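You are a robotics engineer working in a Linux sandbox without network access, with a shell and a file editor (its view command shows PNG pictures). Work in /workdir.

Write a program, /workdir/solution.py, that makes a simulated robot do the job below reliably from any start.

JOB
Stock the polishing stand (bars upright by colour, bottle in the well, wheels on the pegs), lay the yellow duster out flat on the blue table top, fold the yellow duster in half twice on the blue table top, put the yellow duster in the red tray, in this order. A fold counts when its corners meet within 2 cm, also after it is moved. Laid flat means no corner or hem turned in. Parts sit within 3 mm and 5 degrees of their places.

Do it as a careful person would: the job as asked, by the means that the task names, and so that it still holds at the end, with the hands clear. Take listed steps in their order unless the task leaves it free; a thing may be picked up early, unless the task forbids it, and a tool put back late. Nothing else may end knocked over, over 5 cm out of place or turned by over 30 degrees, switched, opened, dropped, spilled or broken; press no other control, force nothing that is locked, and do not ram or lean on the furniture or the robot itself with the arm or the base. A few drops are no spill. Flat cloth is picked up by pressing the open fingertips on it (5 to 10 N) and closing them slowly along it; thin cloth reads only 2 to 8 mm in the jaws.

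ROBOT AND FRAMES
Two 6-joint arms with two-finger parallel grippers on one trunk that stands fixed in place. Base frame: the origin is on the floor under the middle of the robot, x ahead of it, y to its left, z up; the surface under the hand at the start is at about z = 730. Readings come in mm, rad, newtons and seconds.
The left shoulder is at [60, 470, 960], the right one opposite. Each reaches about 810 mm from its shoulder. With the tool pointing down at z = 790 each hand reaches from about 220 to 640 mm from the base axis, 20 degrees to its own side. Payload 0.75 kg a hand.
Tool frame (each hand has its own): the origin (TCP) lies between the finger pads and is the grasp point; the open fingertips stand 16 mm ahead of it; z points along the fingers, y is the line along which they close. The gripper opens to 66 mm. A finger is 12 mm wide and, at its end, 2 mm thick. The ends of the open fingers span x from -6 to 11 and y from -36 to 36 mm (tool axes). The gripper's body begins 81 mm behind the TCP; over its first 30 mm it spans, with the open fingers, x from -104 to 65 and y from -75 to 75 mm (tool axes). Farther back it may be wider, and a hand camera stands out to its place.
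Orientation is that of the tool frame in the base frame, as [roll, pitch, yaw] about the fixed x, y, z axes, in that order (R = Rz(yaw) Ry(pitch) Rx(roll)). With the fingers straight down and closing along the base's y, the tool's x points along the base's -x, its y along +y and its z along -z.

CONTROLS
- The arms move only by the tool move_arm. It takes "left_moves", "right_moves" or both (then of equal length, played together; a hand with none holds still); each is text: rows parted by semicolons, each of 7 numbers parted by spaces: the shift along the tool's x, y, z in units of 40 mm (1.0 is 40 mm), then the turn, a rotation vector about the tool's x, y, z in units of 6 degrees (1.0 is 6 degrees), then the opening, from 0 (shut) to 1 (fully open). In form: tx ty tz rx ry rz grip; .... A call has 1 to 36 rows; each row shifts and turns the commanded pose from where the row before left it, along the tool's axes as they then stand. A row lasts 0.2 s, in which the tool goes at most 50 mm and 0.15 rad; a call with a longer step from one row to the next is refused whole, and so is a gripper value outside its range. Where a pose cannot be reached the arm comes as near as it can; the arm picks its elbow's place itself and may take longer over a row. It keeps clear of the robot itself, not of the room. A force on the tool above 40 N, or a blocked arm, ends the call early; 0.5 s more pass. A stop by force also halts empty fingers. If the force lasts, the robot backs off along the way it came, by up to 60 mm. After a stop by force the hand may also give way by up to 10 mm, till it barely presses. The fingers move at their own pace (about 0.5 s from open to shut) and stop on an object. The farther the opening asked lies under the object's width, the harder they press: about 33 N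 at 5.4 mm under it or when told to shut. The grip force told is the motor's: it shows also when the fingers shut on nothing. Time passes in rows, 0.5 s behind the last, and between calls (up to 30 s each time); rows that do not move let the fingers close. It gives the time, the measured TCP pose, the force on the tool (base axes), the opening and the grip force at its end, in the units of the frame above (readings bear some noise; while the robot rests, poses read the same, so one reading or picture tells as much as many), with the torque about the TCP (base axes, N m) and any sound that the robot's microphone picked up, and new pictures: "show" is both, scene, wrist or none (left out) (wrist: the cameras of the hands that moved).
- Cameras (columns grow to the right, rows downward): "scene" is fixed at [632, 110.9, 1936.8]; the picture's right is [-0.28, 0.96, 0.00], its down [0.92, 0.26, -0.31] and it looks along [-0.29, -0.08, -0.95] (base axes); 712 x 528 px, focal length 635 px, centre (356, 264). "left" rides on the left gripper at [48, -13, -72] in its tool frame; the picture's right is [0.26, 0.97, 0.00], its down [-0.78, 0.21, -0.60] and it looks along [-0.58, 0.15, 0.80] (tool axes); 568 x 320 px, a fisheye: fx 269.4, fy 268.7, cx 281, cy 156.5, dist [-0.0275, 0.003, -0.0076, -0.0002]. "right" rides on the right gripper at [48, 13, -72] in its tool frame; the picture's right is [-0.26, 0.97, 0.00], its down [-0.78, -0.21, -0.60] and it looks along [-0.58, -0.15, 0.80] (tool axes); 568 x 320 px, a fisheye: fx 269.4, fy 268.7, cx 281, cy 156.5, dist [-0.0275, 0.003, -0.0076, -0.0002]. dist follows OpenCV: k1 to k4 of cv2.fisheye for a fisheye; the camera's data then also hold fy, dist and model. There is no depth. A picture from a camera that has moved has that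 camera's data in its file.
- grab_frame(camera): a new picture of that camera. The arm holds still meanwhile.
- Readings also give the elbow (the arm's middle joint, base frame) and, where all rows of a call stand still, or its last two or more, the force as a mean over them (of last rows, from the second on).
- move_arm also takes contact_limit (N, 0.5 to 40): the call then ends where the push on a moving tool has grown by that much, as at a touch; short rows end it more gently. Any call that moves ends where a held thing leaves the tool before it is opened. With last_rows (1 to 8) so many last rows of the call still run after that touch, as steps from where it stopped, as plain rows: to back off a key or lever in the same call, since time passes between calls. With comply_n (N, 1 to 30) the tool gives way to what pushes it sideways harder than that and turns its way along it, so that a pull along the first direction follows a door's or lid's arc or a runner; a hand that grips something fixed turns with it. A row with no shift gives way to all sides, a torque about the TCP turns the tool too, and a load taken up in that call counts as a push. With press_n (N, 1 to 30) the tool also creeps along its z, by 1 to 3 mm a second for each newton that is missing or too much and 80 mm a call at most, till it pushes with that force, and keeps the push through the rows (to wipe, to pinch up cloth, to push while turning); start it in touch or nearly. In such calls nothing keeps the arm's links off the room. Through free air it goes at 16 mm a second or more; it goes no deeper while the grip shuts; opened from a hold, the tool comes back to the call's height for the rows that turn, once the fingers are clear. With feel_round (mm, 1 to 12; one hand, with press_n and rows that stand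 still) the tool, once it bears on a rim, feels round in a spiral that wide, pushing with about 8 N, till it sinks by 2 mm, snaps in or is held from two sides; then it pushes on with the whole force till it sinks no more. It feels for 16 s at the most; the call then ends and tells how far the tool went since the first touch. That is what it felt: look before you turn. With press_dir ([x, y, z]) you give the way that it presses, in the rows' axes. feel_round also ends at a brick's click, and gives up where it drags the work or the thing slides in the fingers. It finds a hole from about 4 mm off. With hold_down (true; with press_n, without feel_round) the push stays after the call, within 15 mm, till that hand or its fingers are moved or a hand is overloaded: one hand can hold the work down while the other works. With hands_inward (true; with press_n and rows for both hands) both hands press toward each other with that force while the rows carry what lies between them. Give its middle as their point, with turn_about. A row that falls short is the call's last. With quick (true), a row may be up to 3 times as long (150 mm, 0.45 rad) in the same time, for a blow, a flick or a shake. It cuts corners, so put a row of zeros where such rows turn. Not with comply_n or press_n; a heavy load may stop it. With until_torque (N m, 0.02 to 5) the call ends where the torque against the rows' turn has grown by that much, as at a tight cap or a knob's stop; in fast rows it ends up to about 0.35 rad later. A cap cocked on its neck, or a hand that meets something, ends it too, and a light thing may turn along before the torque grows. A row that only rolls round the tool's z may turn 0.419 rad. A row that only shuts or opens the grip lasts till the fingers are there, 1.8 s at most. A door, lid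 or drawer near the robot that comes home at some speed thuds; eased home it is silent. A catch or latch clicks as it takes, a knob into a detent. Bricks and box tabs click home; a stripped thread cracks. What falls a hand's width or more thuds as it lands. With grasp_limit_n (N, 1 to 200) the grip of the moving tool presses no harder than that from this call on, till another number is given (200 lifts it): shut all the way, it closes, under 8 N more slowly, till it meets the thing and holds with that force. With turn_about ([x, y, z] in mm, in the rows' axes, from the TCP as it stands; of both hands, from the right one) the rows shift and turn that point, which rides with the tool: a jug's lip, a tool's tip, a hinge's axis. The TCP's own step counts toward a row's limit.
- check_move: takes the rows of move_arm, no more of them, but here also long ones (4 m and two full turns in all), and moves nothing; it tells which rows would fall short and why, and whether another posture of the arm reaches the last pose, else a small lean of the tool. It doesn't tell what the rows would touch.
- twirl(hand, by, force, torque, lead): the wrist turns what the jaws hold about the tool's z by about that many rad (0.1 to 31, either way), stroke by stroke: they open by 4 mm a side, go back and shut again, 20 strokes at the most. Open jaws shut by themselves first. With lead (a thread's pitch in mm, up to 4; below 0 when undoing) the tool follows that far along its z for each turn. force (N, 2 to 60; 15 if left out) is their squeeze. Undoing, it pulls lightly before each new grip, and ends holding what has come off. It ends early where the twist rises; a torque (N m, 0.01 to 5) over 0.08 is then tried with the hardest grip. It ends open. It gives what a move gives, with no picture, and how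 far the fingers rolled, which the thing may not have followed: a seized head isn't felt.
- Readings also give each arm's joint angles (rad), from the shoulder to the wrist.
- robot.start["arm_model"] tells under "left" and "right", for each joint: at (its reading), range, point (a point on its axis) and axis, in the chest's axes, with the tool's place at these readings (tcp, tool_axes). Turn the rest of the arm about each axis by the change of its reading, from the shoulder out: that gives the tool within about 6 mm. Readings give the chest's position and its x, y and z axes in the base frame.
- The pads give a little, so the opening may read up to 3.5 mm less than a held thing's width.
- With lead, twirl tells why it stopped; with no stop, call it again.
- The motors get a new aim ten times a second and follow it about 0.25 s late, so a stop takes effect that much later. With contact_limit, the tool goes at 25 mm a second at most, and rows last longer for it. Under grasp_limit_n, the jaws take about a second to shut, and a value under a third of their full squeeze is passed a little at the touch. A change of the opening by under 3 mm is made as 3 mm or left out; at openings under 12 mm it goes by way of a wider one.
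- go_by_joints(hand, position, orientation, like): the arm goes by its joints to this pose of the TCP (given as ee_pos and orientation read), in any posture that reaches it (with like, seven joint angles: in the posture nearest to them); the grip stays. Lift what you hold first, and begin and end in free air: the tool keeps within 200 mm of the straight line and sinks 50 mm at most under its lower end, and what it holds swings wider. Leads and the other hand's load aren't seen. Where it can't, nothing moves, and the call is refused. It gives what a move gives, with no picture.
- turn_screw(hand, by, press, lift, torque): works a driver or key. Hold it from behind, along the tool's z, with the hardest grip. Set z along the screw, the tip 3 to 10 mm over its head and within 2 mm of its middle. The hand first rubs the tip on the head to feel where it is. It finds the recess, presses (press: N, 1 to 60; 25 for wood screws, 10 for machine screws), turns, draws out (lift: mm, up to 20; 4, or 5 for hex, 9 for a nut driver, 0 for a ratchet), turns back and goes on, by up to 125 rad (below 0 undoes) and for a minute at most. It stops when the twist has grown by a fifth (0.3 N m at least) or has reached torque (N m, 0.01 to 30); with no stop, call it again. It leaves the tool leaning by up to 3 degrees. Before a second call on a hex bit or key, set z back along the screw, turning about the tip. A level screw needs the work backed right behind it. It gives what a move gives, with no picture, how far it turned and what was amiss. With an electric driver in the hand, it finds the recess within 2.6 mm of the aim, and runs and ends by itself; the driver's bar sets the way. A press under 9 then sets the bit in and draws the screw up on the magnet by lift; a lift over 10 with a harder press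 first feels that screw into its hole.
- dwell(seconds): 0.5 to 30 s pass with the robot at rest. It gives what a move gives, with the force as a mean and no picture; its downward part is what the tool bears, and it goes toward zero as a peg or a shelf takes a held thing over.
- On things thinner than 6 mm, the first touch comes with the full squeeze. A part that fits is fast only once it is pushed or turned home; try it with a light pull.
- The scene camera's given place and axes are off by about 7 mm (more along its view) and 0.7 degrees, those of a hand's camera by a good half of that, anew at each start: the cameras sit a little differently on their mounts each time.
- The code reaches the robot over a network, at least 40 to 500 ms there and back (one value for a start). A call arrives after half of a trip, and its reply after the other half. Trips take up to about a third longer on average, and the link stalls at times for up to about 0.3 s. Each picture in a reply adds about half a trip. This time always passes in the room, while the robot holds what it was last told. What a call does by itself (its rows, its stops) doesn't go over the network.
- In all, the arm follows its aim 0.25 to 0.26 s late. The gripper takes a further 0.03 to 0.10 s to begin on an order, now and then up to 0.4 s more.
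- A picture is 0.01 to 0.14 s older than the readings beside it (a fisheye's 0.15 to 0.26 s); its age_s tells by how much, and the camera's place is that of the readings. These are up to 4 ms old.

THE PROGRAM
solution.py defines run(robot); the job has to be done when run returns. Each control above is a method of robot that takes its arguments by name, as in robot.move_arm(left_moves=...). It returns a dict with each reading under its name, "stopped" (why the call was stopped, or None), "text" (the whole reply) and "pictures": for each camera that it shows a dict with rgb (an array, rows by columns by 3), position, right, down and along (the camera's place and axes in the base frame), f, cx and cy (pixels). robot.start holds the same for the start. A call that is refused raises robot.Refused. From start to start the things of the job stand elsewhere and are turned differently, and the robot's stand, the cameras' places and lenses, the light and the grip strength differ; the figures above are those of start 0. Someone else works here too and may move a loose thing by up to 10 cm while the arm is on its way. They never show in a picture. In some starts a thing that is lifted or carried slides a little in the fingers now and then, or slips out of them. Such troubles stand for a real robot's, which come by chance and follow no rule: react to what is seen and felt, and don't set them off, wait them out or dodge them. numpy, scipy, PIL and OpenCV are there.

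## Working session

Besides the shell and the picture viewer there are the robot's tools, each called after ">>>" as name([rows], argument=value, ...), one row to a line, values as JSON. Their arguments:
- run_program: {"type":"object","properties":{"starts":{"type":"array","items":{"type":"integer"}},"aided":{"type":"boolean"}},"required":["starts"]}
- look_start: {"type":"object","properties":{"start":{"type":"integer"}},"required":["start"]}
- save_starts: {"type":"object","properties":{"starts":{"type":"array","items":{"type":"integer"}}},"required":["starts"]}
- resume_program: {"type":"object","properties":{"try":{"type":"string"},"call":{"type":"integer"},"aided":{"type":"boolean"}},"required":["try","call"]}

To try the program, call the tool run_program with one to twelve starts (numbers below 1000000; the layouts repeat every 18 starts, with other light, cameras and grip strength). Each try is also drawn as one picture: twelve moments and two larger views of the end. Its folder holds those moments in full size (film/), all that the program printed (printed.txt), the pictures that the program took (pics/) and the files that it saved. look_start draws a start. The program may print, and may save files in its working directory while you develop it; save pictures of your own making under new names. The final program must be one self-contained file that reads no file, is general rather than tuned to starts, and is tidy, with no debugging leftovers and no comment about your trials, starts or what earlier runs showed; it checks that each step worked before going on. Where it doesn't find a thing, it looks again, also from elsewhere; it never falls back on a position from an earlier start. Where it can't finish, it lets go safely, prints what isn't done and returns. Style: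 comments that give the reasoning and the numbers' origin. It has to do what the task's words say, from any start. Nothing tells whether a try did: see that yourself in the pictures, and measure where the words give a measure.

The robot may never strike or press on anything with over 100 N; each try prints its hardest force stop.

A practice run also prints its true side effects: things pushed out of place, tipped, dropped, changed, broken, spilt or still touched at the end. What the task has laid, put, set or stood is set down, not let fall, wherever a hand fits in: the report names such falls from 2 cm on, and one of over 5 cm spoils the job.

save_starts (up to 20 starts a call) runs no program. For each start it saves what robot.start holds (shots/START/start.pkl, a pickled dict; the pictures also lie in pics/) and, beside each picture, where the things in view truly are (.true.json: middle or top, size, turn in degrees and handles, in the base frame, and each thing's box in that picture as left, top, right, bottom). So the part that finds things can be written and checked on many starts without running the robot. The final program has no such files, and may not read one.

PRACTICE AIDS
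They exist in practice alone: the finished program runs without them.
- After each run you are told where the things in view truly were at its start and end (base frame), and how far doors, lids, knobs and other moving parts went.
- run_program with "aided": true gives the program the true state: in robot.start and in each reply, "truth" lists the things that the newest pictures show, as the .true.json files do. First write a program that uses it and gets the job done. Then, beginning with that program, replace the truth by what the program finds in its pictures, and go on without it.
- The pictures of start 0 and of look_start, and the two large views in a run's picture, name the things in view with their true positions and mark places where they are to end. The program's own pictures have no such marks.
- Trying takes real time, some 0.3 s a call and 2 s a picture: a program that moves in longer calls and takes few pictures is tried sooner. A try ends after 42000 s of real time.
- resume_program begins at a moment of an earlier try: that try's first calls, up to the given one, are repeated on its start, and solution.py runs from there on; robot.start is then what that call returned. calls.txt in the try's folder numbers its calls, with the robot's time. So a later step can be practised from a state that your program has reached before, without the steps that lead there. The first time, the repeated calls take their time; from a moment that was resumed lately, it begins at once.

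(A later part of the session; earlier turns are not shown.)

View /workdir/v/a.png

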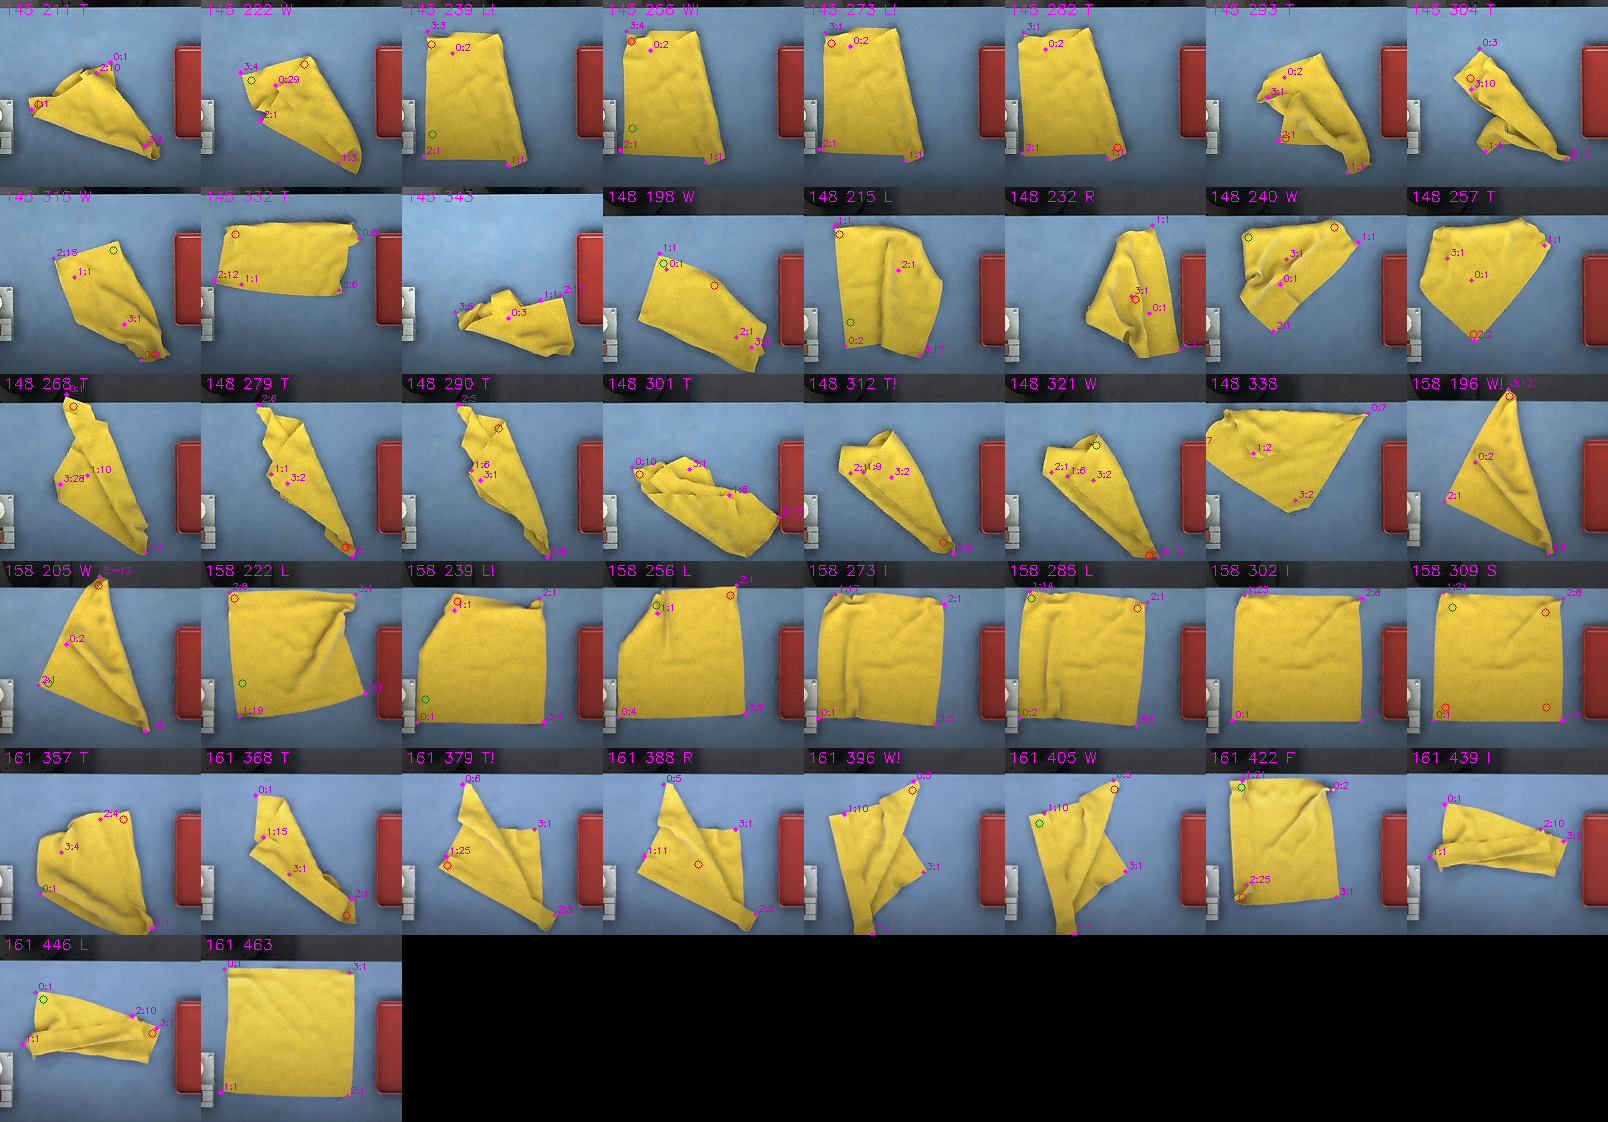

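```bash
cd /workdir/dev; cat > t107.py <<'E'
"""outcomes of two-handed lays by kind of grip"""
import re,glob,sys,numpy as np,collections,ast
num=lambda s:[float(x) for x in re.findall(r'-?\d+\.?\d*',s)]
R=collections.defaultdict(list)
for d in sorted(glob.glob('/workdir/runs/1[26][3-9]_*')):
    try: t=open(d+'/out.txt').read()
    except: continue
    B=re.split(r'(?=\[\d+ \S+ \S+\] SPREAD\?)',t)[1:]; S=[]
    for b in B:
        m=re.search(r'CLOTH (\[\[.*\]\]) top \S+ open (\S+)',b); k=re.search(r'DOING (\S+)',b)
        if not m: break
        flat='] FLAT' in b; b=b.split('] FLAT')[0]
        P={l.split('pressed ')[1].split()[0]:np.array(num(l.split('pressed')[1])[:2]) for l in b.split('\n') if '] pressed' in l}
        S.append(dict(c=np.array(ast.literal_eval(m.group(1))),o=float(m.group(2)),m='=' if flat else k.group(1)[-1] if k else '?',lost='LOST' in b,P=P))
    for i,s in enumerate(S[:-1]):
        if s['m'] in 'WLFO' and len(s['P'])==2:
            l,r=s['P']['left'],s['P']['right']; dl,dr=(np.linalg.norm(s['c'][:,:2]-p,axis=1) for p in (l,r)); ap=np.linalg.norm(l-r)
            side=abs(l[0]-r[0])>abs(l[1]-r[1]); n=int(dl.min()<36)+int(dr.min()<36)
            R[s['m'],'side' if side else 'near',n,'long' if ap>238 else 'mid' if ap>170 else 'short'].append('%s:%d>%s'%(d.split('start')[1],100*s['o'],'!' if s['lost'] else '%d%s'%(100*S[i+1]['o'],''.join(x['m'] for x in S[i+1:i+4]).split('=')[0]+'='*('=' in [x['m'] for x in S[i+1:i+4]]))))
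for k in sorted(R): print(k,len(R[k]),' '.join(R[k]))
E
python3 t107.py
```

```text
('F', 'near', 0, 'long') 3 59:44>33WTT 108:36>26I? 113:43>28?
('F', 'near', 1, 'mid') 4 58:76>95ILI 115:80>71IWL 118:82>83LIL 142:76>73LF?
('F', 'near', 2, 'long') 14 60:79>83? 63:43>72LI= 64:71>89IL= 64:72>93ILI 66:60>78IWT 69:88>95ILI 79:90>! 108:91>99= 109:59>93ILI 110:98>77ILI 123:91>97I= 142:76>73? 144:79>97= 154:79>98IS=
('F', 'near', 2, 'mid') 4 60:33>77ILI 65:71>64IWT 69:81>92ILI 126:40>78LS=
('F', 'side', 1, 'mid') 5 58:94>80ILI 67:68>66LI= 68:77>76ILI 116:93>! 147:68>73LLL
('F', 'side', 2, 'long') 5 66:47>94IL= 68:71>81IWL 111:76>69ILI 120:59>72IL= 161:76>39IL=
('F', 'side', 2, 'mid') 5 58:71>98= 65:91>72IWI 68:75>74IWW 111:78>67IRL 128:93>72LIS
('L', 'near', 0, 'long') 4 121:52>53LTT 121:53>51TTT 129:30>30I= 156:44>52WW?
('L', 'near', 1, 'long') 1 109:92>96I=
('L', 'near', 1, 'mid') 1 111:67>93ILI
('L', 'near', 2, 'long') 44 58:79>94IOL 58:70>96I= 58:94>96I= 59:86>95I= 60:77>96I= 63:72>98I= 63:60>98I= 64:89>98= 64:93>94ILI 64:94>96I= 64:64>95I= 67:66>97I= 68:76>94I= 69:56>96ILI 69:96>96IOI 71:80>97I= 79:92>95I= 79:57>96I= 110:76>98IOL 110:56>97= 111:93>94IOR 111:69>97ILI 111:98>92IOI 111:53>96ILI 111:96>96IO? 112:91>96ILI 112:97>94IOI 112:54>98= 113:70>97I= 118:83>95ILI 118:94>96IOI 120:71>95= 121:59>98= 128:72>98IS= 138:90>98IS= 146:60>97IS= 147:73>85LLL 147:85>85LLL 147:85>83LL? 147:83>82L? 147:82>81? 157:59>99= 158:93>97IS= 161:39>98=
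('L', 'near', 2, 'mid') 17 58:88>84WFI 58:92>35TTW 63:59>97ILI 66:92>89IOI 68:83>90ILI 68:91>90IOI 68:94>95= 69:91>88IFI 69:94>90IOL 69:93>! 69:93>91I? 116:91>96I= 127:87>91IO? 128:98>93FLI 137:94>70TWS 146:98>97IOI 158:88>92ILI
('L', 'side', 0, 'long') 2 79:47>! 79:48>49TTT
('L', 'side', 0, 'mid') 3 67:49>48WTT 68:78>77FIL 110:53>46TWT
('L', 'side', 1, 'long') 9 59:72>79LLL 60:72>79F? 63:51>50WWI 64:78>72FIL 66:95>! 118:85>! 123:74>76LL= 142:73>76F? 158:90>!
('L', 'side', 1, 'mid') 13 58:72>92ILT 63:69>! 65:93>! 65:95>93I= 66:68>95I= 116:77>93IFI 120:76>91ILI 123:71>90IFI 134:70>100= 145:68>! 148:68>49RWT 152:90>91IOI 158:88>90LLI
('L', 'side', 2, 'long') 31 59:79>! 59:78>87ILI 59:84>96I= 59:94>94I= 63:95>97IOI 63:96>97IOI 63:97>96I= 64:88>95IOI 66:93>95= 66:73>93ILI 66:94>95? 69:76>81FIL 69:79>95ILI 79:95>96IOI 108:81>91F= 109:76>98= 109:92>93ILI 112:89>99= 112:92>! 115:80>99I= 115:81>96I= 118:86>95= 120:87>! 120:86>97I= 123:76>80L= 123:80>98= 123:83>97= 126:78>99S= 132:40>98I= 135:75>! 154:50>45WT?
('L', 'side', 2, 'mid') 6 58:91>98I= 63:90>94IOI 79:69>! 112:60>91LIL 120:91>96I= 146:86>97ILI
('O', 'near', 1, 'mid') 1 111:96>!
('O', 'near', 2, 'long') 14 58:94>70LI= 63:96>60ILI 63:97>64IWI 63:94>60ILI 68:93>53IWI 69:96>68IWI 79:96>57ILI 110:99>56L= 111:93>52ILI 111:95>63? 112:93>56IL= 118:94>57IWI 127:94>57? 146:97>60ILI
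('O', 'near', 2, 'mid') 1 69:91>56LIL
('O', 'side', 0, 'mid') 1 152:91>47IW?
('O', 'side', 1, 'mid') 2 64:96>65ILI 65:94>56IWI
('O', 'side', 2, 'long') 1 66:89>39ITT
('W', 'near', 0, 'long') 1 67:48>51TTT
('W', 'near', 0, 'mid') 3 67:47>51TTW 113:66>65WWT 148:50>62TTT
('W', 'near', 0, 'short') 7 59:42>39TTW 60:25>28TTT 64:42>44WTT 110:24>18WTW 115:40>46WLI 115:32>27TTT 142:42>45RWF
('W', 'near', 1, 'long') 1 109:49>59FIL
('W', 'near', 1, 'mid') 8 59:45>93ILI 65:53>93LI= 65:53>48TTT 108:61>81LF= 110:53>75WWI 115:70>81LI= 118:56>85LL= 137:45>95S=
('W', 'near', 1, 'short') 66 58:47>71F= 58:84>88ILW 58:37>72LIL 58:57>60TWF 59:44>65TTT 60:43>28TTT 60:38>26TTW 60:49>! 60:48>! 60:39>! 60:39>55TTT 60:55>72LF? 63:37>54TTW 63:26>51LWW 64:35>59WLF 64:47>40WIL 65:41>47WWW 65:55>49TTT 65:41>56TRT 66:38>67WLI 66:44>63WIL 67:52>68FLI 67:27>28TWT 67:50>51RWL 67:54>49LWT 67:32>43WTT 67:54>40TTT 67:46>49TTT 68:81>83LIL 69:36>50TWL 71:43>28TTT 71:42>65TTR 71:43>56? 79:27>47LLT 79:48>64TWW 110:41>53LTW 110:45>60TTW 111:63>78FIR 111:53>57TTT 111:60>67TTT 112:49>89IL= 112:36>56TTW 112:44>57W= 112:43>60LLI 113:41>47WI= 113:67>67TTT 116:50>77LIF 116:48>! 116:49>64TWT 116:54>67TTT 116:36>54TTT 116:46>48TWT 116:47>49TW? 116:49>51? 120:47>87LLI 120:45>76LIL 121:53>62TWL 123:35>47TWW 123:43>70WLI 123:49>51TWI 133:38>48TTT 134:51>70L= 137:55>75WIL 145:46>68LWL 148:51>68LRW 152:52>90ILI
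('W', 'near', 2, 'long') 9 59:33>35TTT 65:56>96ILI 68:53>93IL= 69:68>97I= 71:56>89I= 109:59>94I= 110:52>95= 115:67>97I= 154:45>46T?
('W', 'near', 2, 'mid') 18 63:63>90ILI 65:64>! 65:71>95IOI 66:48>95ILI 66:77>! 68:63>75FIW 68:74>! 79:42>70RWI 79:65>89IFI 110:51>96I= 115:41>80FIW 118:56>96I= 127:53>! 127:54>85ILI 133:42>72? 138:42>89ILI 152:47>97? 161:51>76FIL
('W', 'near', 2, 'short') 6 65:47>50WWT 65:50>53WTT 68:40>44TTT 79:36>59WI= 132:44>40LI= 147:44>68FLL
('W', 'side', 0, 'long') 4 64:37>50TWW 67:43>47TTT 118:47>! 156:44>!
('W', 'side', 0, 'mid') 3 58:84>94FIL 113:55>66WWW 154:45>79FIS
('W', 'side', 0, 'short') 9 58:36>60WIL 64:41>71FIL 67:40>28TTW 69:24>28TWT 108:23>! 108:25>22TTT 110:18>31TW= 113:65>67WTT 151:45>63TWW
('W', 'side', 1, 'long') 5 120:53>59FIL 121:36>52LLT 144:38>79F= 145:47>54T? 148:42>68?
('W', 'side', 1, 'mid') 20 63:68>! 64:59>78LFI 64:40>89ILI 65:79>93I= 66:67>! 68:50>56TTT 68:74>45TTT 79:46>! 109:47>76L= 109:38>49WFI 110:75>! 112:51>92L= 115:46>80LI= 118:50>82FLI 123:70>! 135:42>75LW? 137:75>94ILT 145:67>! 146:56>86LIL 151:79>96IS=
('W', 'side', 1, 'short') 13 59:61>84ILI 60:41>56TTT 64:44>37TTT 68:62>27TTT 68:56>78LFI 69:56>79LIL 71:59>28TRT 113:36>46WI= 118:50>45TTT 118:46>56TWF 123:49>83IL= 142:49>76FLF 156:52>67W?
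('W', 'side', 2, 'long') 9 65:46>71FIW 66:53>60FIW 79:48>76WIL 79:76>95ILI 110:74>96IFI 113:47>97I= 113:46>96I= 128:61>98ILF 158:51>88LLL
('W', 'side', 2, 'mid') 13 58:60>92ILI 63:39>68WLT 63:52>94ILI 63:59>97ILI 65:64>91IFI 66:48>73LIL 66:63>93IL? 69:50>95= 79:59>95I= 112:57>95= 135:72>98? 151:43>79WIS 156:67>95?
('W', 'side', 2, 'short') 10 58:51>84WIL 58:47>57WTW 58:47>76FIL 59:43>70WWW 63:50>59WIL 69:50>76LFI 79:47>69LTT 123:41>! 123:41>! 140:48>64TTT
```

```bash
cd /workdir && wc -l src/*.py && cat src/80_fold.py
```

```text
   103 src/00_head.py
   234 src/10_arm.py
   219 src/20_vision.py
   313 src/30_world.py
   218 src/40_parts.py
    78 src/45_room.py
   365 src/50_stock.py
   219 src/55_cloth.py
   266 src/60_hands.py
   342 src/70_duster.py
   183 src/80_fold.py
    35 src/90_job.py
  2575 total
# ---------------------------------------------------------------- folding, and the tray
#
# A pinch on the table gets only the top layer. So the doubled duster is laid with its left end on the tray's rim,
# where a finger can get under it, and the second fold leaves a bulge that serves the same purpose.

HALF = SIDE / 2
SPINE_SPAN = 46.0                       # a pinch this wide bends the duster sharply where the first fold is to be
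IN_JAWS = 13.0                          # so much of that fold's bend stands in the jaws
# How far before their end, and how high, the fingertips go as they lay the doubled duster. The hems touch down on a
# shallow ramp, so that the table sweeps curled corners open. Then comes the arc that keeps a dragging chain just taut.
DOUBLE_LAY = [(155, HALF + 14), (155, HALF - 7), (94, 110), (61, 81), (28, 48), (3, 23), (0, 20)]
OVERHANG = 22.0                         # enough for a grip; more would sag into the tray
RAMP_LOSS = 2.0                         # what the ramp up to the rim takes of the length, less the hems' roundness
CREST = 26.0                            # the second fold's bulge is highest so far inside its outline
# Height and slant in degrees of the finger that is to get under that bulge: just clear of the table, then scraping on it.
SCOOPS = [(3.0, 42), (1.0, 42), (-1.0, 32)]
GAPE = 40.0


def gliding(arm, stations, speed):
    """A path from where a hand stands through stations. Each has a point for the fingertips and, in degrees,
    the heading, the lean, and how far the fingers trail behind as the hand goes to its left."""
    heading, pitch, back = Rotation.from_matrix(arm.pose.R @ DOWN).as_euler("ZXY", degrees=True)
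    rows = paced([(*tips(arm), heading, -back, -pitch), *((*point, *angles) for point, *angles in stations)], speed)
    return [tips_at(row[:3], *row[3:] * (DEG, DEG, -DEG)) for row in rows[1:]]


def levelled(pose, point):
    """A hand that leans as at this pose, but with its jaws level and its fingertips at a point."""
    heading, _, back = Rotation.from_matrix(pose.R @ DOWN).as_euler("ZXY")
    return tips_at(point, heading, -back)


def gaping(shut, width, way=UP):
    """The pose at which only the finger on the side `way` has moved to open the jaws to a width."""
    return shut.moved(width / 2 * shut.R[:, 1] * np.sign(shut.R[:, 1] @ way))


K = dict(side=69, over=3, dR=-2, low=20, spy=False)  # dbg


class Folder(Spreader):

    def rim_before(self, point):
        """The nearest point of the outer edge of the tray's rim along the lane."""
        return self.tray((self.tray.inv()(at(point, 0))[0], -TRAY_HALF, 0))[:2]

    def fold_first(self, cloth):
        """Lift the duster by its middle line, so that the halves hang down evenly and no corner is bent in the jaws.
        Then draw it onto the table toward the robot, with the hems trailing."""
        _, ahead, _ = cloth.frame()
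        corners = cloth.quad()
        right, left = (corners[np.argsort(side * corners @ left_of(ahead))[:2]].mean(0) for side in (1, -1))
        across = unit(left - right)
        # The near half comes to lie underneath, where the fold's bend takes 7 mm more of it.
        centre, width = cloth.chord((left + right) / 2 + 3.5 * ahead, across, 24)
        pair = self.best_pair(*(self.pinch_options(arm, centre + (side * (width / 2 - 13) + 2) * across, across, (0,), SPINE_SPAN)
                                for arm, side in zip(self.arms, (1, -1))))
        if not pair:
            self.slide(cloth, -angle_of(ahead), self.bed - (5, 8))
            raise Lost
        # The slack that the duster lay with is drawn out, so that the fold runs straight between the hands.
        apart = self.pinch_both(*pair[1:], SPINE_SPAN, together=True) + np.clip(0.7 * (SIDE - width), 0, 6)
        goals = {arm: arm.pose.raised(TABLE_Z + 32 - tips(arm)[2]) for arm in self.arms}
        for _ in range(2):              # the aims have crept under the table top, so the first call falls short
            self.bear({arm: line(arm.pose, goal, 10) for arm, goal in goals.items()})
        x = max(PLATFORM_X + 140, self.tray.p[0] - TRAY_HALF + 5)
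        end, here = np.array([x, self.rim_before((x + 60, 0))[1] + OVERHANG + RAMP_LOSS - HALF]), (tips(self.left) + tips(self.right)) / 2
        points = [at(here, 70), at(here, HALF + 26), *(at(end + step * X, height + TRAY_RIM / 2) for step, height in DOUBLE_LAY)]
        self.carry_both(points[:4], apart, 15, slope=TRAY_RIM / apart)
        self.carry_both(points[4:], apart, 22, slope=TRAY_RIM / apart)
        # The rear fingers stay while the jaws open, and then stroke down what stood in them.
        widths = (13.0, 32.0, 50.0)
        self.play({arm: [arm.pose.moved((-width / 2, 0, 0)) for width in widths] for arm in self.arms}, dict.fromkeys(self.arms, widths))
        self.play({arm: through([arm.pose, *(levelled(arm.pose, at(tips(arm)[:2] - 28 * X, floor + height)) for height in (12, 70))], 10)
                   for arm, floor in zip(self.arms, (TRAY_RIM, 0))})

    def strip_ends(self, cloth):
        """The point at which the strip's middle line crosses the rim, and its right end. Both are taken from the
        open edge, on which the corners lie."""
        middle, ahead, _ = cloth.frame()
        left = left_of(ahead)
        on_rim = middle + (self.rim_before(middle) - middle) @ left * left
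        crossing = cloth_in(cloth.view, TRAY_RIM + 2).edge(on_rim - 14 * left, ahead, 8) + 14 * left - K["side"] * ahead
        return crossing, cloth.edge(cloth.edge(middle - (HALF - 26) * left, ahead, 15) - K["side"] * ahead, -left, 40)

    def overhang(self, cloth):
        return SIDE - RAMP_LOSS - norm(np.subtract(*self.strip_ends(cloth)))

    def fold_second(self, cloth):
        """Take both layers flat between the fingers where they overhang the rim, and lay that end on the other."""
        arm, (crossing, right) = self.left, self.strip_ends(cloth)
        ahead = cloth.frame()[1]
        left, heading = left_of(ahead), angle_of(ahead)

        def hand(inside, height, width):
            return gaping(tips_at(at(crossing + inside * left, height), heading, 0, -45 * DEG), max(width, 6))

        note("overhang", self.overhang(cloth), "skew", (crossing - right) @ ahead)
        self.fly(arm, hand(45, 80, GAPE), opening=GAPE)
        self.go(arm, hand(45, 12, GAPE), hand(14, 9, GAPE), speed=12)
        widths = closing(GAPE, 7)
        self.play({arm: [hand(11, np.interp(width, (13, GAPE), (TRAY_RIM + 3, 9)), width) for width in widths]}, {arm: widths})
        self.check_hold(arm)
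        # The end may sag, so the length of the duster tells better than the picture how deep the grip is.
        held = tips(arm)[:2]
        depth, skew = SIDE - RAMP_LOSS - (held - right) @ left, (crossing - right) @ ahead
        hinge = right + (held - crossing) @ ahead * ahead + HALF * left
        radius, goal = HALF - depth + K["dR"], at(hinge - (HALF - depth + K["over"]) * left, K["low"])
        # The fingers turn with the end as far as the arm's reach allows, lest they crease it.
        last = max(pitch for pitch in range(-30, 41, 2) if pitch == -30 or arm.room(tips_at(goal - (0, 25, 0), heading, 0, pitch * DEG)) > 0.02)
        note("grip", arm.width, "depth", depth, "last", last)
        stations = [(at(hinge + radius * np.cos(angle * DEG) * left + skew * max(0.0, 1 - angle / 70) * ahead,
                        radius * np.sin(angle * DEG) + LAYER * (1 + angle / 90)), heading / DEG, 0, np.interp(angle, (40, 90, 130), (45, 0, -last)))
                    for angle in (25, 45, 70, 90, 115, 140, 160)]
        self.bear({arm: gliding(arm, stations + [(goal, heading / DEG, 0, -last)], 14)})
        note("laid", arm.width, tips(arm) - goal)
        # The finger under the end is drawn out, and the other one strokes the end down.
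        out, low = np.r_[-left, 0], tips(arm)[2]
        opened = [gaping(arm.pose, width, -out) for width in (13, 20)]
        self.play({arm: opened}, {arm: (13, 20)})
        self.go(arm, opened[-1].moved(24 * out + (TABLE_Z + 15 - low) * UP), opened[-1].moved(28 * out + 50 * UP), speed=10)

    def scoop(self, fold, ahead, height, pitch):
        """Shut the slanting jaws on a fold. The lower fingertip slides in under it at this height, and the upper one
        comes straight down on its crest; any other way it would pull the top layer along."""
        arm, out, widths = self.left, np.r_[left_of(ahead), 0], np.r_[GAPE + 4, closing(GAPE + 4, 4)]
        path = [gaping(tips_at(at(fold, height) + (gap * np.cos(pitch) - CREST) * out, angle_of(ahead), -8 * DEG, -pitch), gap)
                for gap in widths.clip(13)]
        note("scoop", height, min(map(arm.room, path)), self.obstacles().clearance(path[0](hand_points(44))), self.obstacles().clearance(path[-1](hand_points(6))))
        self.fly(arm, path[0].raised(60), opening=widths[0])
        self.go(arm, path[0].raised(4), speed=15)
        self.settle({arm: path[0]})
        if K["spy"]: wpeek(self, "before")  # dbg
        self.play({arm: path[1:]}, {arm: widths[1:]})
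        if K["spy"]: wpeek(self, "held")  # dbg

    def into_tray(self, cloth):
        """Take the packet by its second fold, which bulges so that a slanting finger slides under it, and draw it
        over the rim into the tray. Hung up, its layers would shift on each other."""
        arm, (middle, ahead, _) = self.left, cloth.frame()
        for height, pitch in SCOOPS:
            self.scoop(cloth.edge(middle, left_of(ahead), 15), ahead, height, pitch * DEG)
            if holding(arm):
                break
            self.let_go(arm)
        self.check_hold(arm)
        way, heading = self.tray.R[:2, 1], self.tray.yaw / DEG
        end = self.tray.p[:2] + (HALF / 2 - 8) * way
        stations = [(at(tips(arm)[:2] + 12 * way, 40), angle_of(ahead) / DEG, -8, pitch)]
        stations += [(at(end - step * way, height), heading, -8, trail)
                     for step, height, trail in ((170, 70, 30), (70, 70, 28), (15, 36, 28), (0, 15, 25))]
        if K["spy"]: self.bear({arm: gliding(arm, stations[:2], 14)}); wpeek(self, "lifted"); stations = stations[2:]  # dbg
        self.bear({arm: gliding(arm, stations, 14)})
        if K["spy"]: wpeek(self, "laid")  # dbg
        self.let_go(arm)

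    def in_tray(self, cloth):
        return np.abs(self.tray.inv()(np.c_[cloth.outline, np.zeros(len(cloth.outline))])[:, :2]).max() < TRAY_HALF

    def fold_and_stow(self, cloth):
        """Take the flat duster through both folds and into the tray. False if it has to be spread anew."""
        # Each step with the height at which the outline then lies, and the test that it has to pass.
        steps = [(self.fold_first, 2 * LAYER, lambda cloth: cloth.folded(SIDE) and abs(self.overhang(cloth) - OVERHANG - 4) < 16),
                 (self.fold_second, 3 * LAYER, lambda cloth: cloth.folded(HALF)),
                 (self.into_tray, 3 * LAYER + TRAY_FLOOR, lambda cloth: cloth.folded(HALF) and self.in_tray(cloth))]
        as_before = lambda cloth: cloth.flat(BLUNT + 4)
        for step, height, worked in steps:
            for _ in range(4):
                try:
                    step(cloth)
                except Lost:
                    note("LOST", step.__name__, [l.split(", in ")[1] for l in traceback.format_exc().split("\n") if ", in " in l][1:])
                    pass
                self.release()
                cloth = self.duster(height)
                report(self, step.__name__, cloth, worked(cloth))  # dbg
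                if worked(cloth) or not as_before(cloth):
                    break
            if not worked(cloth):
                return False
            as_before = worked
        return True
```

```bash
cd /workdir && cat src/60_hands.py && cat src/90_job.py && cat build.py b.sh
```

```text
# ---------------------------------------------------------------- pinching and carrying cloth

PINCH = np.array([TIP_X, 0.0, TIP])     # where the fingertips meet, in the tool frame
SPAN = 36.0                             # the opening with which a pinch begins; from less the cloth slips out
PRESS = 6.0                             # N; with the joints' friction the fingertips then press about 9
TILTS = np.arange(-24, 79, 3) * DEG
# Corner points of what the hand has within the box of its body: bracket, rails, camera, wrist and fingers.
HAND_SHAPE = np.vstack([box_points(-104, 0, -42, 42, -111, -81), box_points(-28, 28, -75, 75, -111, -81),
                        box_points(30, 72, -34, 34, -110, -61), box_points(-45, 45, -45, 45, -260, -140),
                        box_points(-2, 9, -20, 20, TIP, TIP)])


class Lost(Exception):
    """A hand did not get the duster, or no longer has it."""


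def tips_at(point, heading, lean=0.0, pitch=0.0, roll=0.0):
    """A hand with its fingertips at a point, and the ridge in its jaws along `heading`. The fingers swing from
    straight down by `lean` along the ridge, which leaves the jaws level, and then by `pitch` to its left."""
    R = rot(pitch * rot_z(heading)[:, 0]) @ hand_turn(heading, lean) @ rot_z(-roll)
    return Pose(point - R @ PINCH, R)


def reaching(arm, point, heading, least=-np.inf, roll=0.0):
    """Such poses for each of the TILTS in the arm's plane, with no less lean than `least`."""
    off = bearing(arm, point) - heading
    leans = np.maximum(least, np.arcsin(np.sin(TILTS) * np.cos(off)))
    pitches = np.arctan(np.tan(TILTS) * np.sin(off))
    return [tips_at(point, heading, lean, pitch, roll) for lean, pitch in zip(leans, pitches)]


def least_lean(apart):
    """Hands that face each other have to lean apart by so much, or their brackets meet."""
    return min(36 * DEG, (255 - apart) * 0.22 * DEG)


def tips(arm):
    return arm.pose(PINCH)


def holding(arm):
    return 0.8 < arm.width < 16         # empty jaws read 0, a pinch of the duster 2 and more


def closing(span, step):
    """Openings, one for each row, that shut the jaws slowly. They take no small steps under 12 mm."""
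    return np.r_[np.linspace(span, 13, int(span / step) - 1)[1:], 0, 0]


def angle_of(way):
    return np.arctan2(way[1], way[0])


def left_of(way):
    return np.array([-way[1], way[0]])


def bearing(arm, point):
    """The heading from the shoulder to a point: leaning this way lengthens the reach most."""
    return angle_of(point[:2] - arm.shoulder[:2])


def skid(arm, point):
    """How far a hand slides outward as it presses there and its soft joints give: 5 mm at a reach of 650."""
    out = (point - arm.shoulder) * (1, 1, 0) / 650
    return 5.5 * out * norm(out)


def heading_of(pose):
    """The heading that a hand has when it is set upright by the shortest turn."""
    axis = np.cross(pose.R[:, 2], -UP)
    return angle_of(-rot(unit(axis) * np.arctan2(norm(axis), -pose.R[2, 2])) @ pose.R[:, 0])


def hands_gaps(lefts, rights):
    """The gap between the hands for each pair of these poses: the widest slab that fits between them."""
    yaw = angle_of(lefts[0](PINCH) - rights[0](PINCH))
    normals = np.array([(rot_z(yaw + turn * DEG) @ rot_y(tilt * DEG))[:, 0]
                        for turn in (-30, 0, 30) for tilt in range(-45, 46, 15)]).T
    left, right = (np.array([pose(HAND_SHAPE) for pose in poses]) @ normals for poses in (lefts, rights))
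    return (left.min(1)[:, None] - right.max(1)).max(2)


def forearm_gap(arm, pose, other):
    """How near the other hand, at its pose, is to the axis of this arm's forearm."""
    return norm(np.linspace(*arm.joints_at(arm.solve(pose)), 12)[:, None] - other(HAND_BODY)).min()


def paced(stations, speed):
    """One row of numbers for each row of a move through these stations."""
    lengths = np.r_[0, np.cumsum(norm(np.diff(stations, axis=0)) + 1e-3)]
    marks = lengths[-1] * np.r_[0, eased(lengths[-1] / speed)]
    return np.array([np.interp(marks, lengths, column) for column in np.transpose(stations)]).T


def flinging(end, way, start, run, length):
    """The points, one for each row, at which the fingertips fling out what hangs `length` below them, and lay it down.

    Let straight down, its lower end would as likely turn under as not. So the hands go along `way` for half of its
    swing, from `start` to `run` beyond the `end`, and drop as it whips out ahead of them. Then they draw it back, slowly
    lest it slide on. The numbers are those that opened the worst curled ends in a model of a hanging chain.
    """
    low = 0.54 * length
    swing = [(start, length + 40), (0.47 * start + 0.53 * run, length + 22), (run, length + 40), (run - 32, min(length, low + 122))]
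    drag = paced([(run - 46, low), (0.56 * (run - 46), 0.8 * low), (0.24 * (run - 46), 0.45 * low), (8, 24), (0, 9)], 28)
    return [at(end + step * way, height) for step, height in [*swing, *drag]]


class Pincher(Stocker):
    rolls = None                        # by how much each hand, as it pinched, was turned from facing the other

    def carried(self, arm, options, quick_rows):
        """A path through one of each row's poses: it tilts the hand as little and as smoothly as the reach and
        the things around allow. The first row of `options` is where the hand stands."""
        offs = np.array([rotvec(arm.pose.R @ pose.R.T) for pose in options[0]])
        first = np.argmin(norm(offs))
        columns, body = self.obstacles(), hand_points(8)
        change, calm_rows = np.abs(TILTS - TILTS[:, None]), len(options) - 1 - quick_rows
        totals, rows, choices, joints = 9 * change[first], [], [], []
        for k, poses in enumerate(options[1:], 1):
            askew = rot(offs[first] * max(0.0, 1 - k / max(12, 0.6 * calm_rows)))     # what the hand is turned otherwise goes out on the way
            rows.append([Pose(pose(PINCH) - askew @ pose.R @ PINCH, askew @ pose.R) for pose in poses])
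            joints.append(np.array([arm.solve(pose) for pose in rows[-1]]))
            rooms = np.minimum(joints[-1] - arm.low, arm.high - joints[-1]).min(1)
            gaps = np.array([min(columns.clearance(pose(body)), pose(HAND_BODY)[:, 2].min() - TABLE_Z) for pose in rows[-1]])
            steps = change + 99 * (change > (7 if k <= calm_rows else 19) * DEG)
            if k > calm_rows:           # a joint turns 0.4 rad in a row; for more, the row lasts longer
                steps = steps + 20 * (np.abs(joints[-1][:, None] - joints[-2]).max(2) - 0.36).clip(0)
            choices.append((totals + steps).argmin(1))
            totals = (totals + steps).min(1) + 0.3 * np.abs(TILTS) + 100 * (0.05 - rooms).clip(0) + 0.3 * (15 - gaps).clip(0)
            totals += (0.75 - joints[-1][:, 2]).clip(0)     # with the elbow bent less, under 2 cm of reach are left
        path, k = [], totals.argmin()
        for poses, choice in zip(rows[::-1], choices[::-1]):
            path.insert(0, poses[k])
            k = choice[k]
        gap, room = min(columns.clearance(pose(body)) for pose in path), min(arm.room(pose) for pose in path)  # dbg
        if gap < 8 or room < 0: note("CARRY TIGHT", arm.name, gap, room)  # dbg
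        return path

    def carry(self, arm, points, heading=None, speed=22.0, fling=()):
        """Take the fingertips through the points, and then through those of a `fling`, one in each row.
        By the last of the former the hand is turned to `heading`, or else in line with the arm."""
        points = paced([tips(arm), *points], speed)
        near, far = bearing(arm, points[0]), bearing(arm, points[-1])
        headings = np.linspace(near + wrap(heading_of(arm.pose) - near),
                               far + (0.0 if heading is None else wrap(heading - far)), len(points))
        rows = [*zip(points, headings), *((point, headings[-1]) for point in fling)]
        self.bear({arm: self.carried(arm, [reaching(arm, *row) for row in rows], len(fling))}, len(fling))

    def carry_both(self, middles, apart, speed=22.0, toe=0.0, fling=(), slope=0.0):
        """The same for the middle between both hands' fingertips. By the second point the hands are so far apart
        and side by side, the line between them rising to the left by the angle `slope`. With `toe` they turn
        the ends of what they hold away from the robot."""
        left, right = tips(self.left), tips(self.right)
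        undone = np.maximum(0.0, 1 - np.arange(len(middles) + 1) / 2)
        yaws, spans = undone * wrap(angle_of(left - right) - np.pi / 2), apart + undone * (norm(left - right) - apart)
        slopes = slope + undone * (np.arcsin(unit(left - right)[2]) - slope)
        stations = [*paced(np.c_[[(left + right) / 2, *middles], 200 * yaws, slopes, spans], speed),     # a turn counts 200 mm a rad
                    *((*point, 0.0, slope, apart) for point in fling)]
        paths = {arm: self.carried(arm, [
            reaching(arm, (x, y, z) + side * span / 2 * rot_z(turn / 200) @ (0, np.cos(rise), np.sin(rise)), turn / 200 - side * np.pi / 2,
                     least_lean(span), self.rolls[arm.name] - side * toe)
            for x, y, z, turn, rise, span in stations], len(fling))
            for arm, side in zip(self.arms, (1, -1))}
        gap = min(hands_gaps([a], [b]).min() for a, b in zip(*paths.values()))  # dbg
        if gap < 10: note("HANDS TIGHT", gap)  # dbg
        self.bear(paths, len(fling))

    def bear(self, paths, quick_rows=0):
        """Play paths, their last rows in a quick call, and make sure that the hands still hold."""
        count = len(next(iter(paths.values()))) - quick_rows
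        for part, options in [(slice(count), {})] + [(slice(count, None), {"quick": True})] * (quick_rows > 0):
            if self.play({arm: path[part] for arm, path in paths.items()}, **options):
                raise Lost
            self.check_hold(*paths)

    def check_hold(self, *arms):
        if not all(holding(arm) for arm in arms):
            raise Lost

    def pinch_options(self, arm, spot, along, turns, span):
        """(cost, pose) for the ways to pinch at a spot, with the ridge turned from the direction `along` by
        one of `turns`. Upright and unturned is best."""
        columns, points, ahead = self.obstacles(), hand_points(span), bearing(arm, spot)
        options = []
        for turn, flip in itertools.product(np.multiply(turns, DEG), (0, np.pi)):
            heading = angle_of(along) + turn + flip
            off = abs(wrap(heading - ahead))
            for lean in np.arange(-36, 37, 6) * DEG if off < 150 * DEG else ():
                pose = tips_at(at(spot, 0), heading, lean)
                if min(arm.room(pose), arm.room(hovering(pose, 75))) > 0.02:
                    gap = min(columns.clearance(pose(points)), columns.clearance(hovering(pose, 75)(points)))
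                    if gap > 4:
                        options.append((1.5 * abs(lean) + lean ** 2 + abs(turn) + 0.25 * off - min(gap, 20) / 20, pose))
        return options

    def pinch_pose(self, arm, spot, along, turns=(0,), span=SPAN):
        """The best of those poses, or None."""
        options = self.pinch_options(arm, spot, along, turns, span)
        return min(options, key=lambda option: option[0], default=(0, None))[1]

    def best_pair(self, lefts, rights):
        """Of both hands' options, the cheapest pair (cost, left pose, right pose) that leaves room between the
        hands, and with which the wrists can turn till the hands are side by side; or None."""
        if not lefts or not rights:
            return None
        turn = wrap(np.pi / 2 - angle_of(lefts[0][1](PINCH) - rights[0][1](PINCH)))
        costs = [np.array([cost + 99 * (abs(wrap(heading_of(pose) - bearing(arm, pose.p)) + turn) > 145 * DEG)
                           for cost, pose in options]) for arm, options in zip(self.arms, (lefts, rights))]
        lefts, rights = ([pose for _, pose in options] for options in (lefts, rights))
        totals = costs[0][:, None] + costs[1] + 99 * (hands_gaps(lefts, rights) < 15) + abs(turn) / 2
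        for i, k in zip(*np.unravel_index(totals.argsort(axis=None), totals.shape)):
            if totals[i, k] > 50 or abs(turn) > 112 * DEG:
                return None
            # Closer than 65 mm the robot takes the arms to meet.
            if min(forearm_gap(self.left, lefts[i], rights[k]), forearm_gap(self.right, rights[k], lefts[i])) > 70:
                return totals[i, k], lefts[i], rights[k]
        return None

    def pinch_both(self, left, right, span=SPAN, together=False):
        """Pinch at both poses, the nearer one first, since the other arm reaches over it. Returns their distance.

        Closing `together`, both hands press before either draws the duster out of shape.
        """
        facing = angle_of(left(PINCH) - right(PINCH))
        self.rolls = {"left": heading_of(left) - facing - np.pi, "right": heading_of(right) - facing}
        for arm, pose in sorted(zip(self.arms, (left, right)), key=lambda pair: pair[1].p[0]):
            if together:
                self.touch(arm, pose.moved(-skid(arm, pose.p)), span, PRESS)
            else:
                self.pinch(arm, pose, span)
        if together:
            # Meanwhile they draw apart a little, or the ridge between them would come out crooked.
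            rows = {arm: [(side * 0.6 * rot_z(facing)[:, 0], np.zeros(3), width, arm.side) for width in closing(span, 5)]
                    for arm, side in zip(self.arms, (1, -1))}
            if self.send(rows, {"grasp_limit_n": 200}):
                self.hold_still({arm: 0 for arm in self.arms}, 2)       # the ridge shifting in the jaws can stop them
            note("pinched both", self.left.width, self.right.width)
            self.check_hold(*self.arms)
        return norm(tips(self.left) - tips(self.right))

    def touch(self, arm, pose, span, force):
        """Come down on the table at a pose, the fingers `span` apart."""
        if pose is None:
            raise Lost
        self.fly(arm, hovering(pose, 75), opening=span)
        self.go(arm, hovering(pose, 18), speed=15)
        self.play({arm: [pose.raised(9)]})
        self.press(arm, force, 8)
        note("pressed", arm.name, tips(arm), arm.pose.p - pose.p, arm.force, "heading", heading_of(pose) / DEG, "lean", np.arccos(min(1, -pose.R[2, 2])) / DEG)

    def stroke(self, arm, path, widths, force):
        """Go through a path on the table while the fingertips keep pressing."""
        self.play({arm: path}, {arm: widths}, pressing=True, press_n=force, press_dir=list(arm.aim_R.T @ -UP), grasp_limit_n=200)

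    def pinch(self, arm, pose, span=SPAN):
        """Press the open fingertips on the table at a pose and close them."""
        self.touch(arm, pose, span, PRESS)
        widths = closing(span, 6)
        self.stroke(arm, [arm.pose] * len(widths), widths, PRESS)
        note("pinched", arm.name, arm.pose.p - pose.p, arm.force, arm.width)
        self.check_hold(arm)

    def let_go(self, *arms):
        self.hold_still({arm: 24.0 for arm in arms}, 2)
        self.play({arm: line(arm.pose, hovering(arm.pose, FLIGHT), 15) for arm in arms})
# ---------------------------------------------------------------- the job

def see_to_stand(world):
    """Stock the stand. Returns what isn't done."""
    try:
        world.stock()
    except Failed as reason:
        world.park()
        return [str(reason)]
    return []


def see_to_duster(world):
    """Spread, fold and stow the duster, anew if a fold comes out untidy. Returns what isn't done."""
    try:
        while not world.fold_and_stow(world.spread()):
            pass
    except (Failed, Lost):
        return ["the duster is not folded twice and in the tray"]
    return []


def run(robot):
    world = Folder(robot)
    try:
        world.calibrate()
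        if not any(world.find_tray(world.look()) for _ in range(3)):
            raise Failed("the tray was not found")
        see_to_stand(world)
        # The duster has been swung about beside the stand, so that is checked once more in the end.
        undone = see_to_duster(world) + see_to_stand(world)
    except (Failed, robot.Refused) as reason:
        undone = ["the job: %s" % reason]
    for words in undone:
        print("Not done:", words)
import sys,glob,re
parts=sorted(glob.glob('/workdir/src/*.py'))
txt='\n\n'.join(open(p).read().strip('\n')+'\n' for p in parts)
open('/workdir/dev/lib.py','w').write(txt)
if len(sys.argv)>1:
    txt+='\n\n'+open('/workdir/dev/debug.py').read()+'\n\n'+open(sys.argv[1]).read()
else:
    txt='\n'.join(l for l in txt.split('\n') if not (l.endswith('# dbg') or re.match(r'\s*(note|cloth_truth|checkpoint|spy_corner)\(',l)))
    compile(txt,'solution','exec')
open('/workdir/solution.py','w').write(txt)
#!/bin/sh
cat dev/exp.py dev/folds.py dev/$1.py > /tmp/main.py && python3 build.py /tmp/main.py
```

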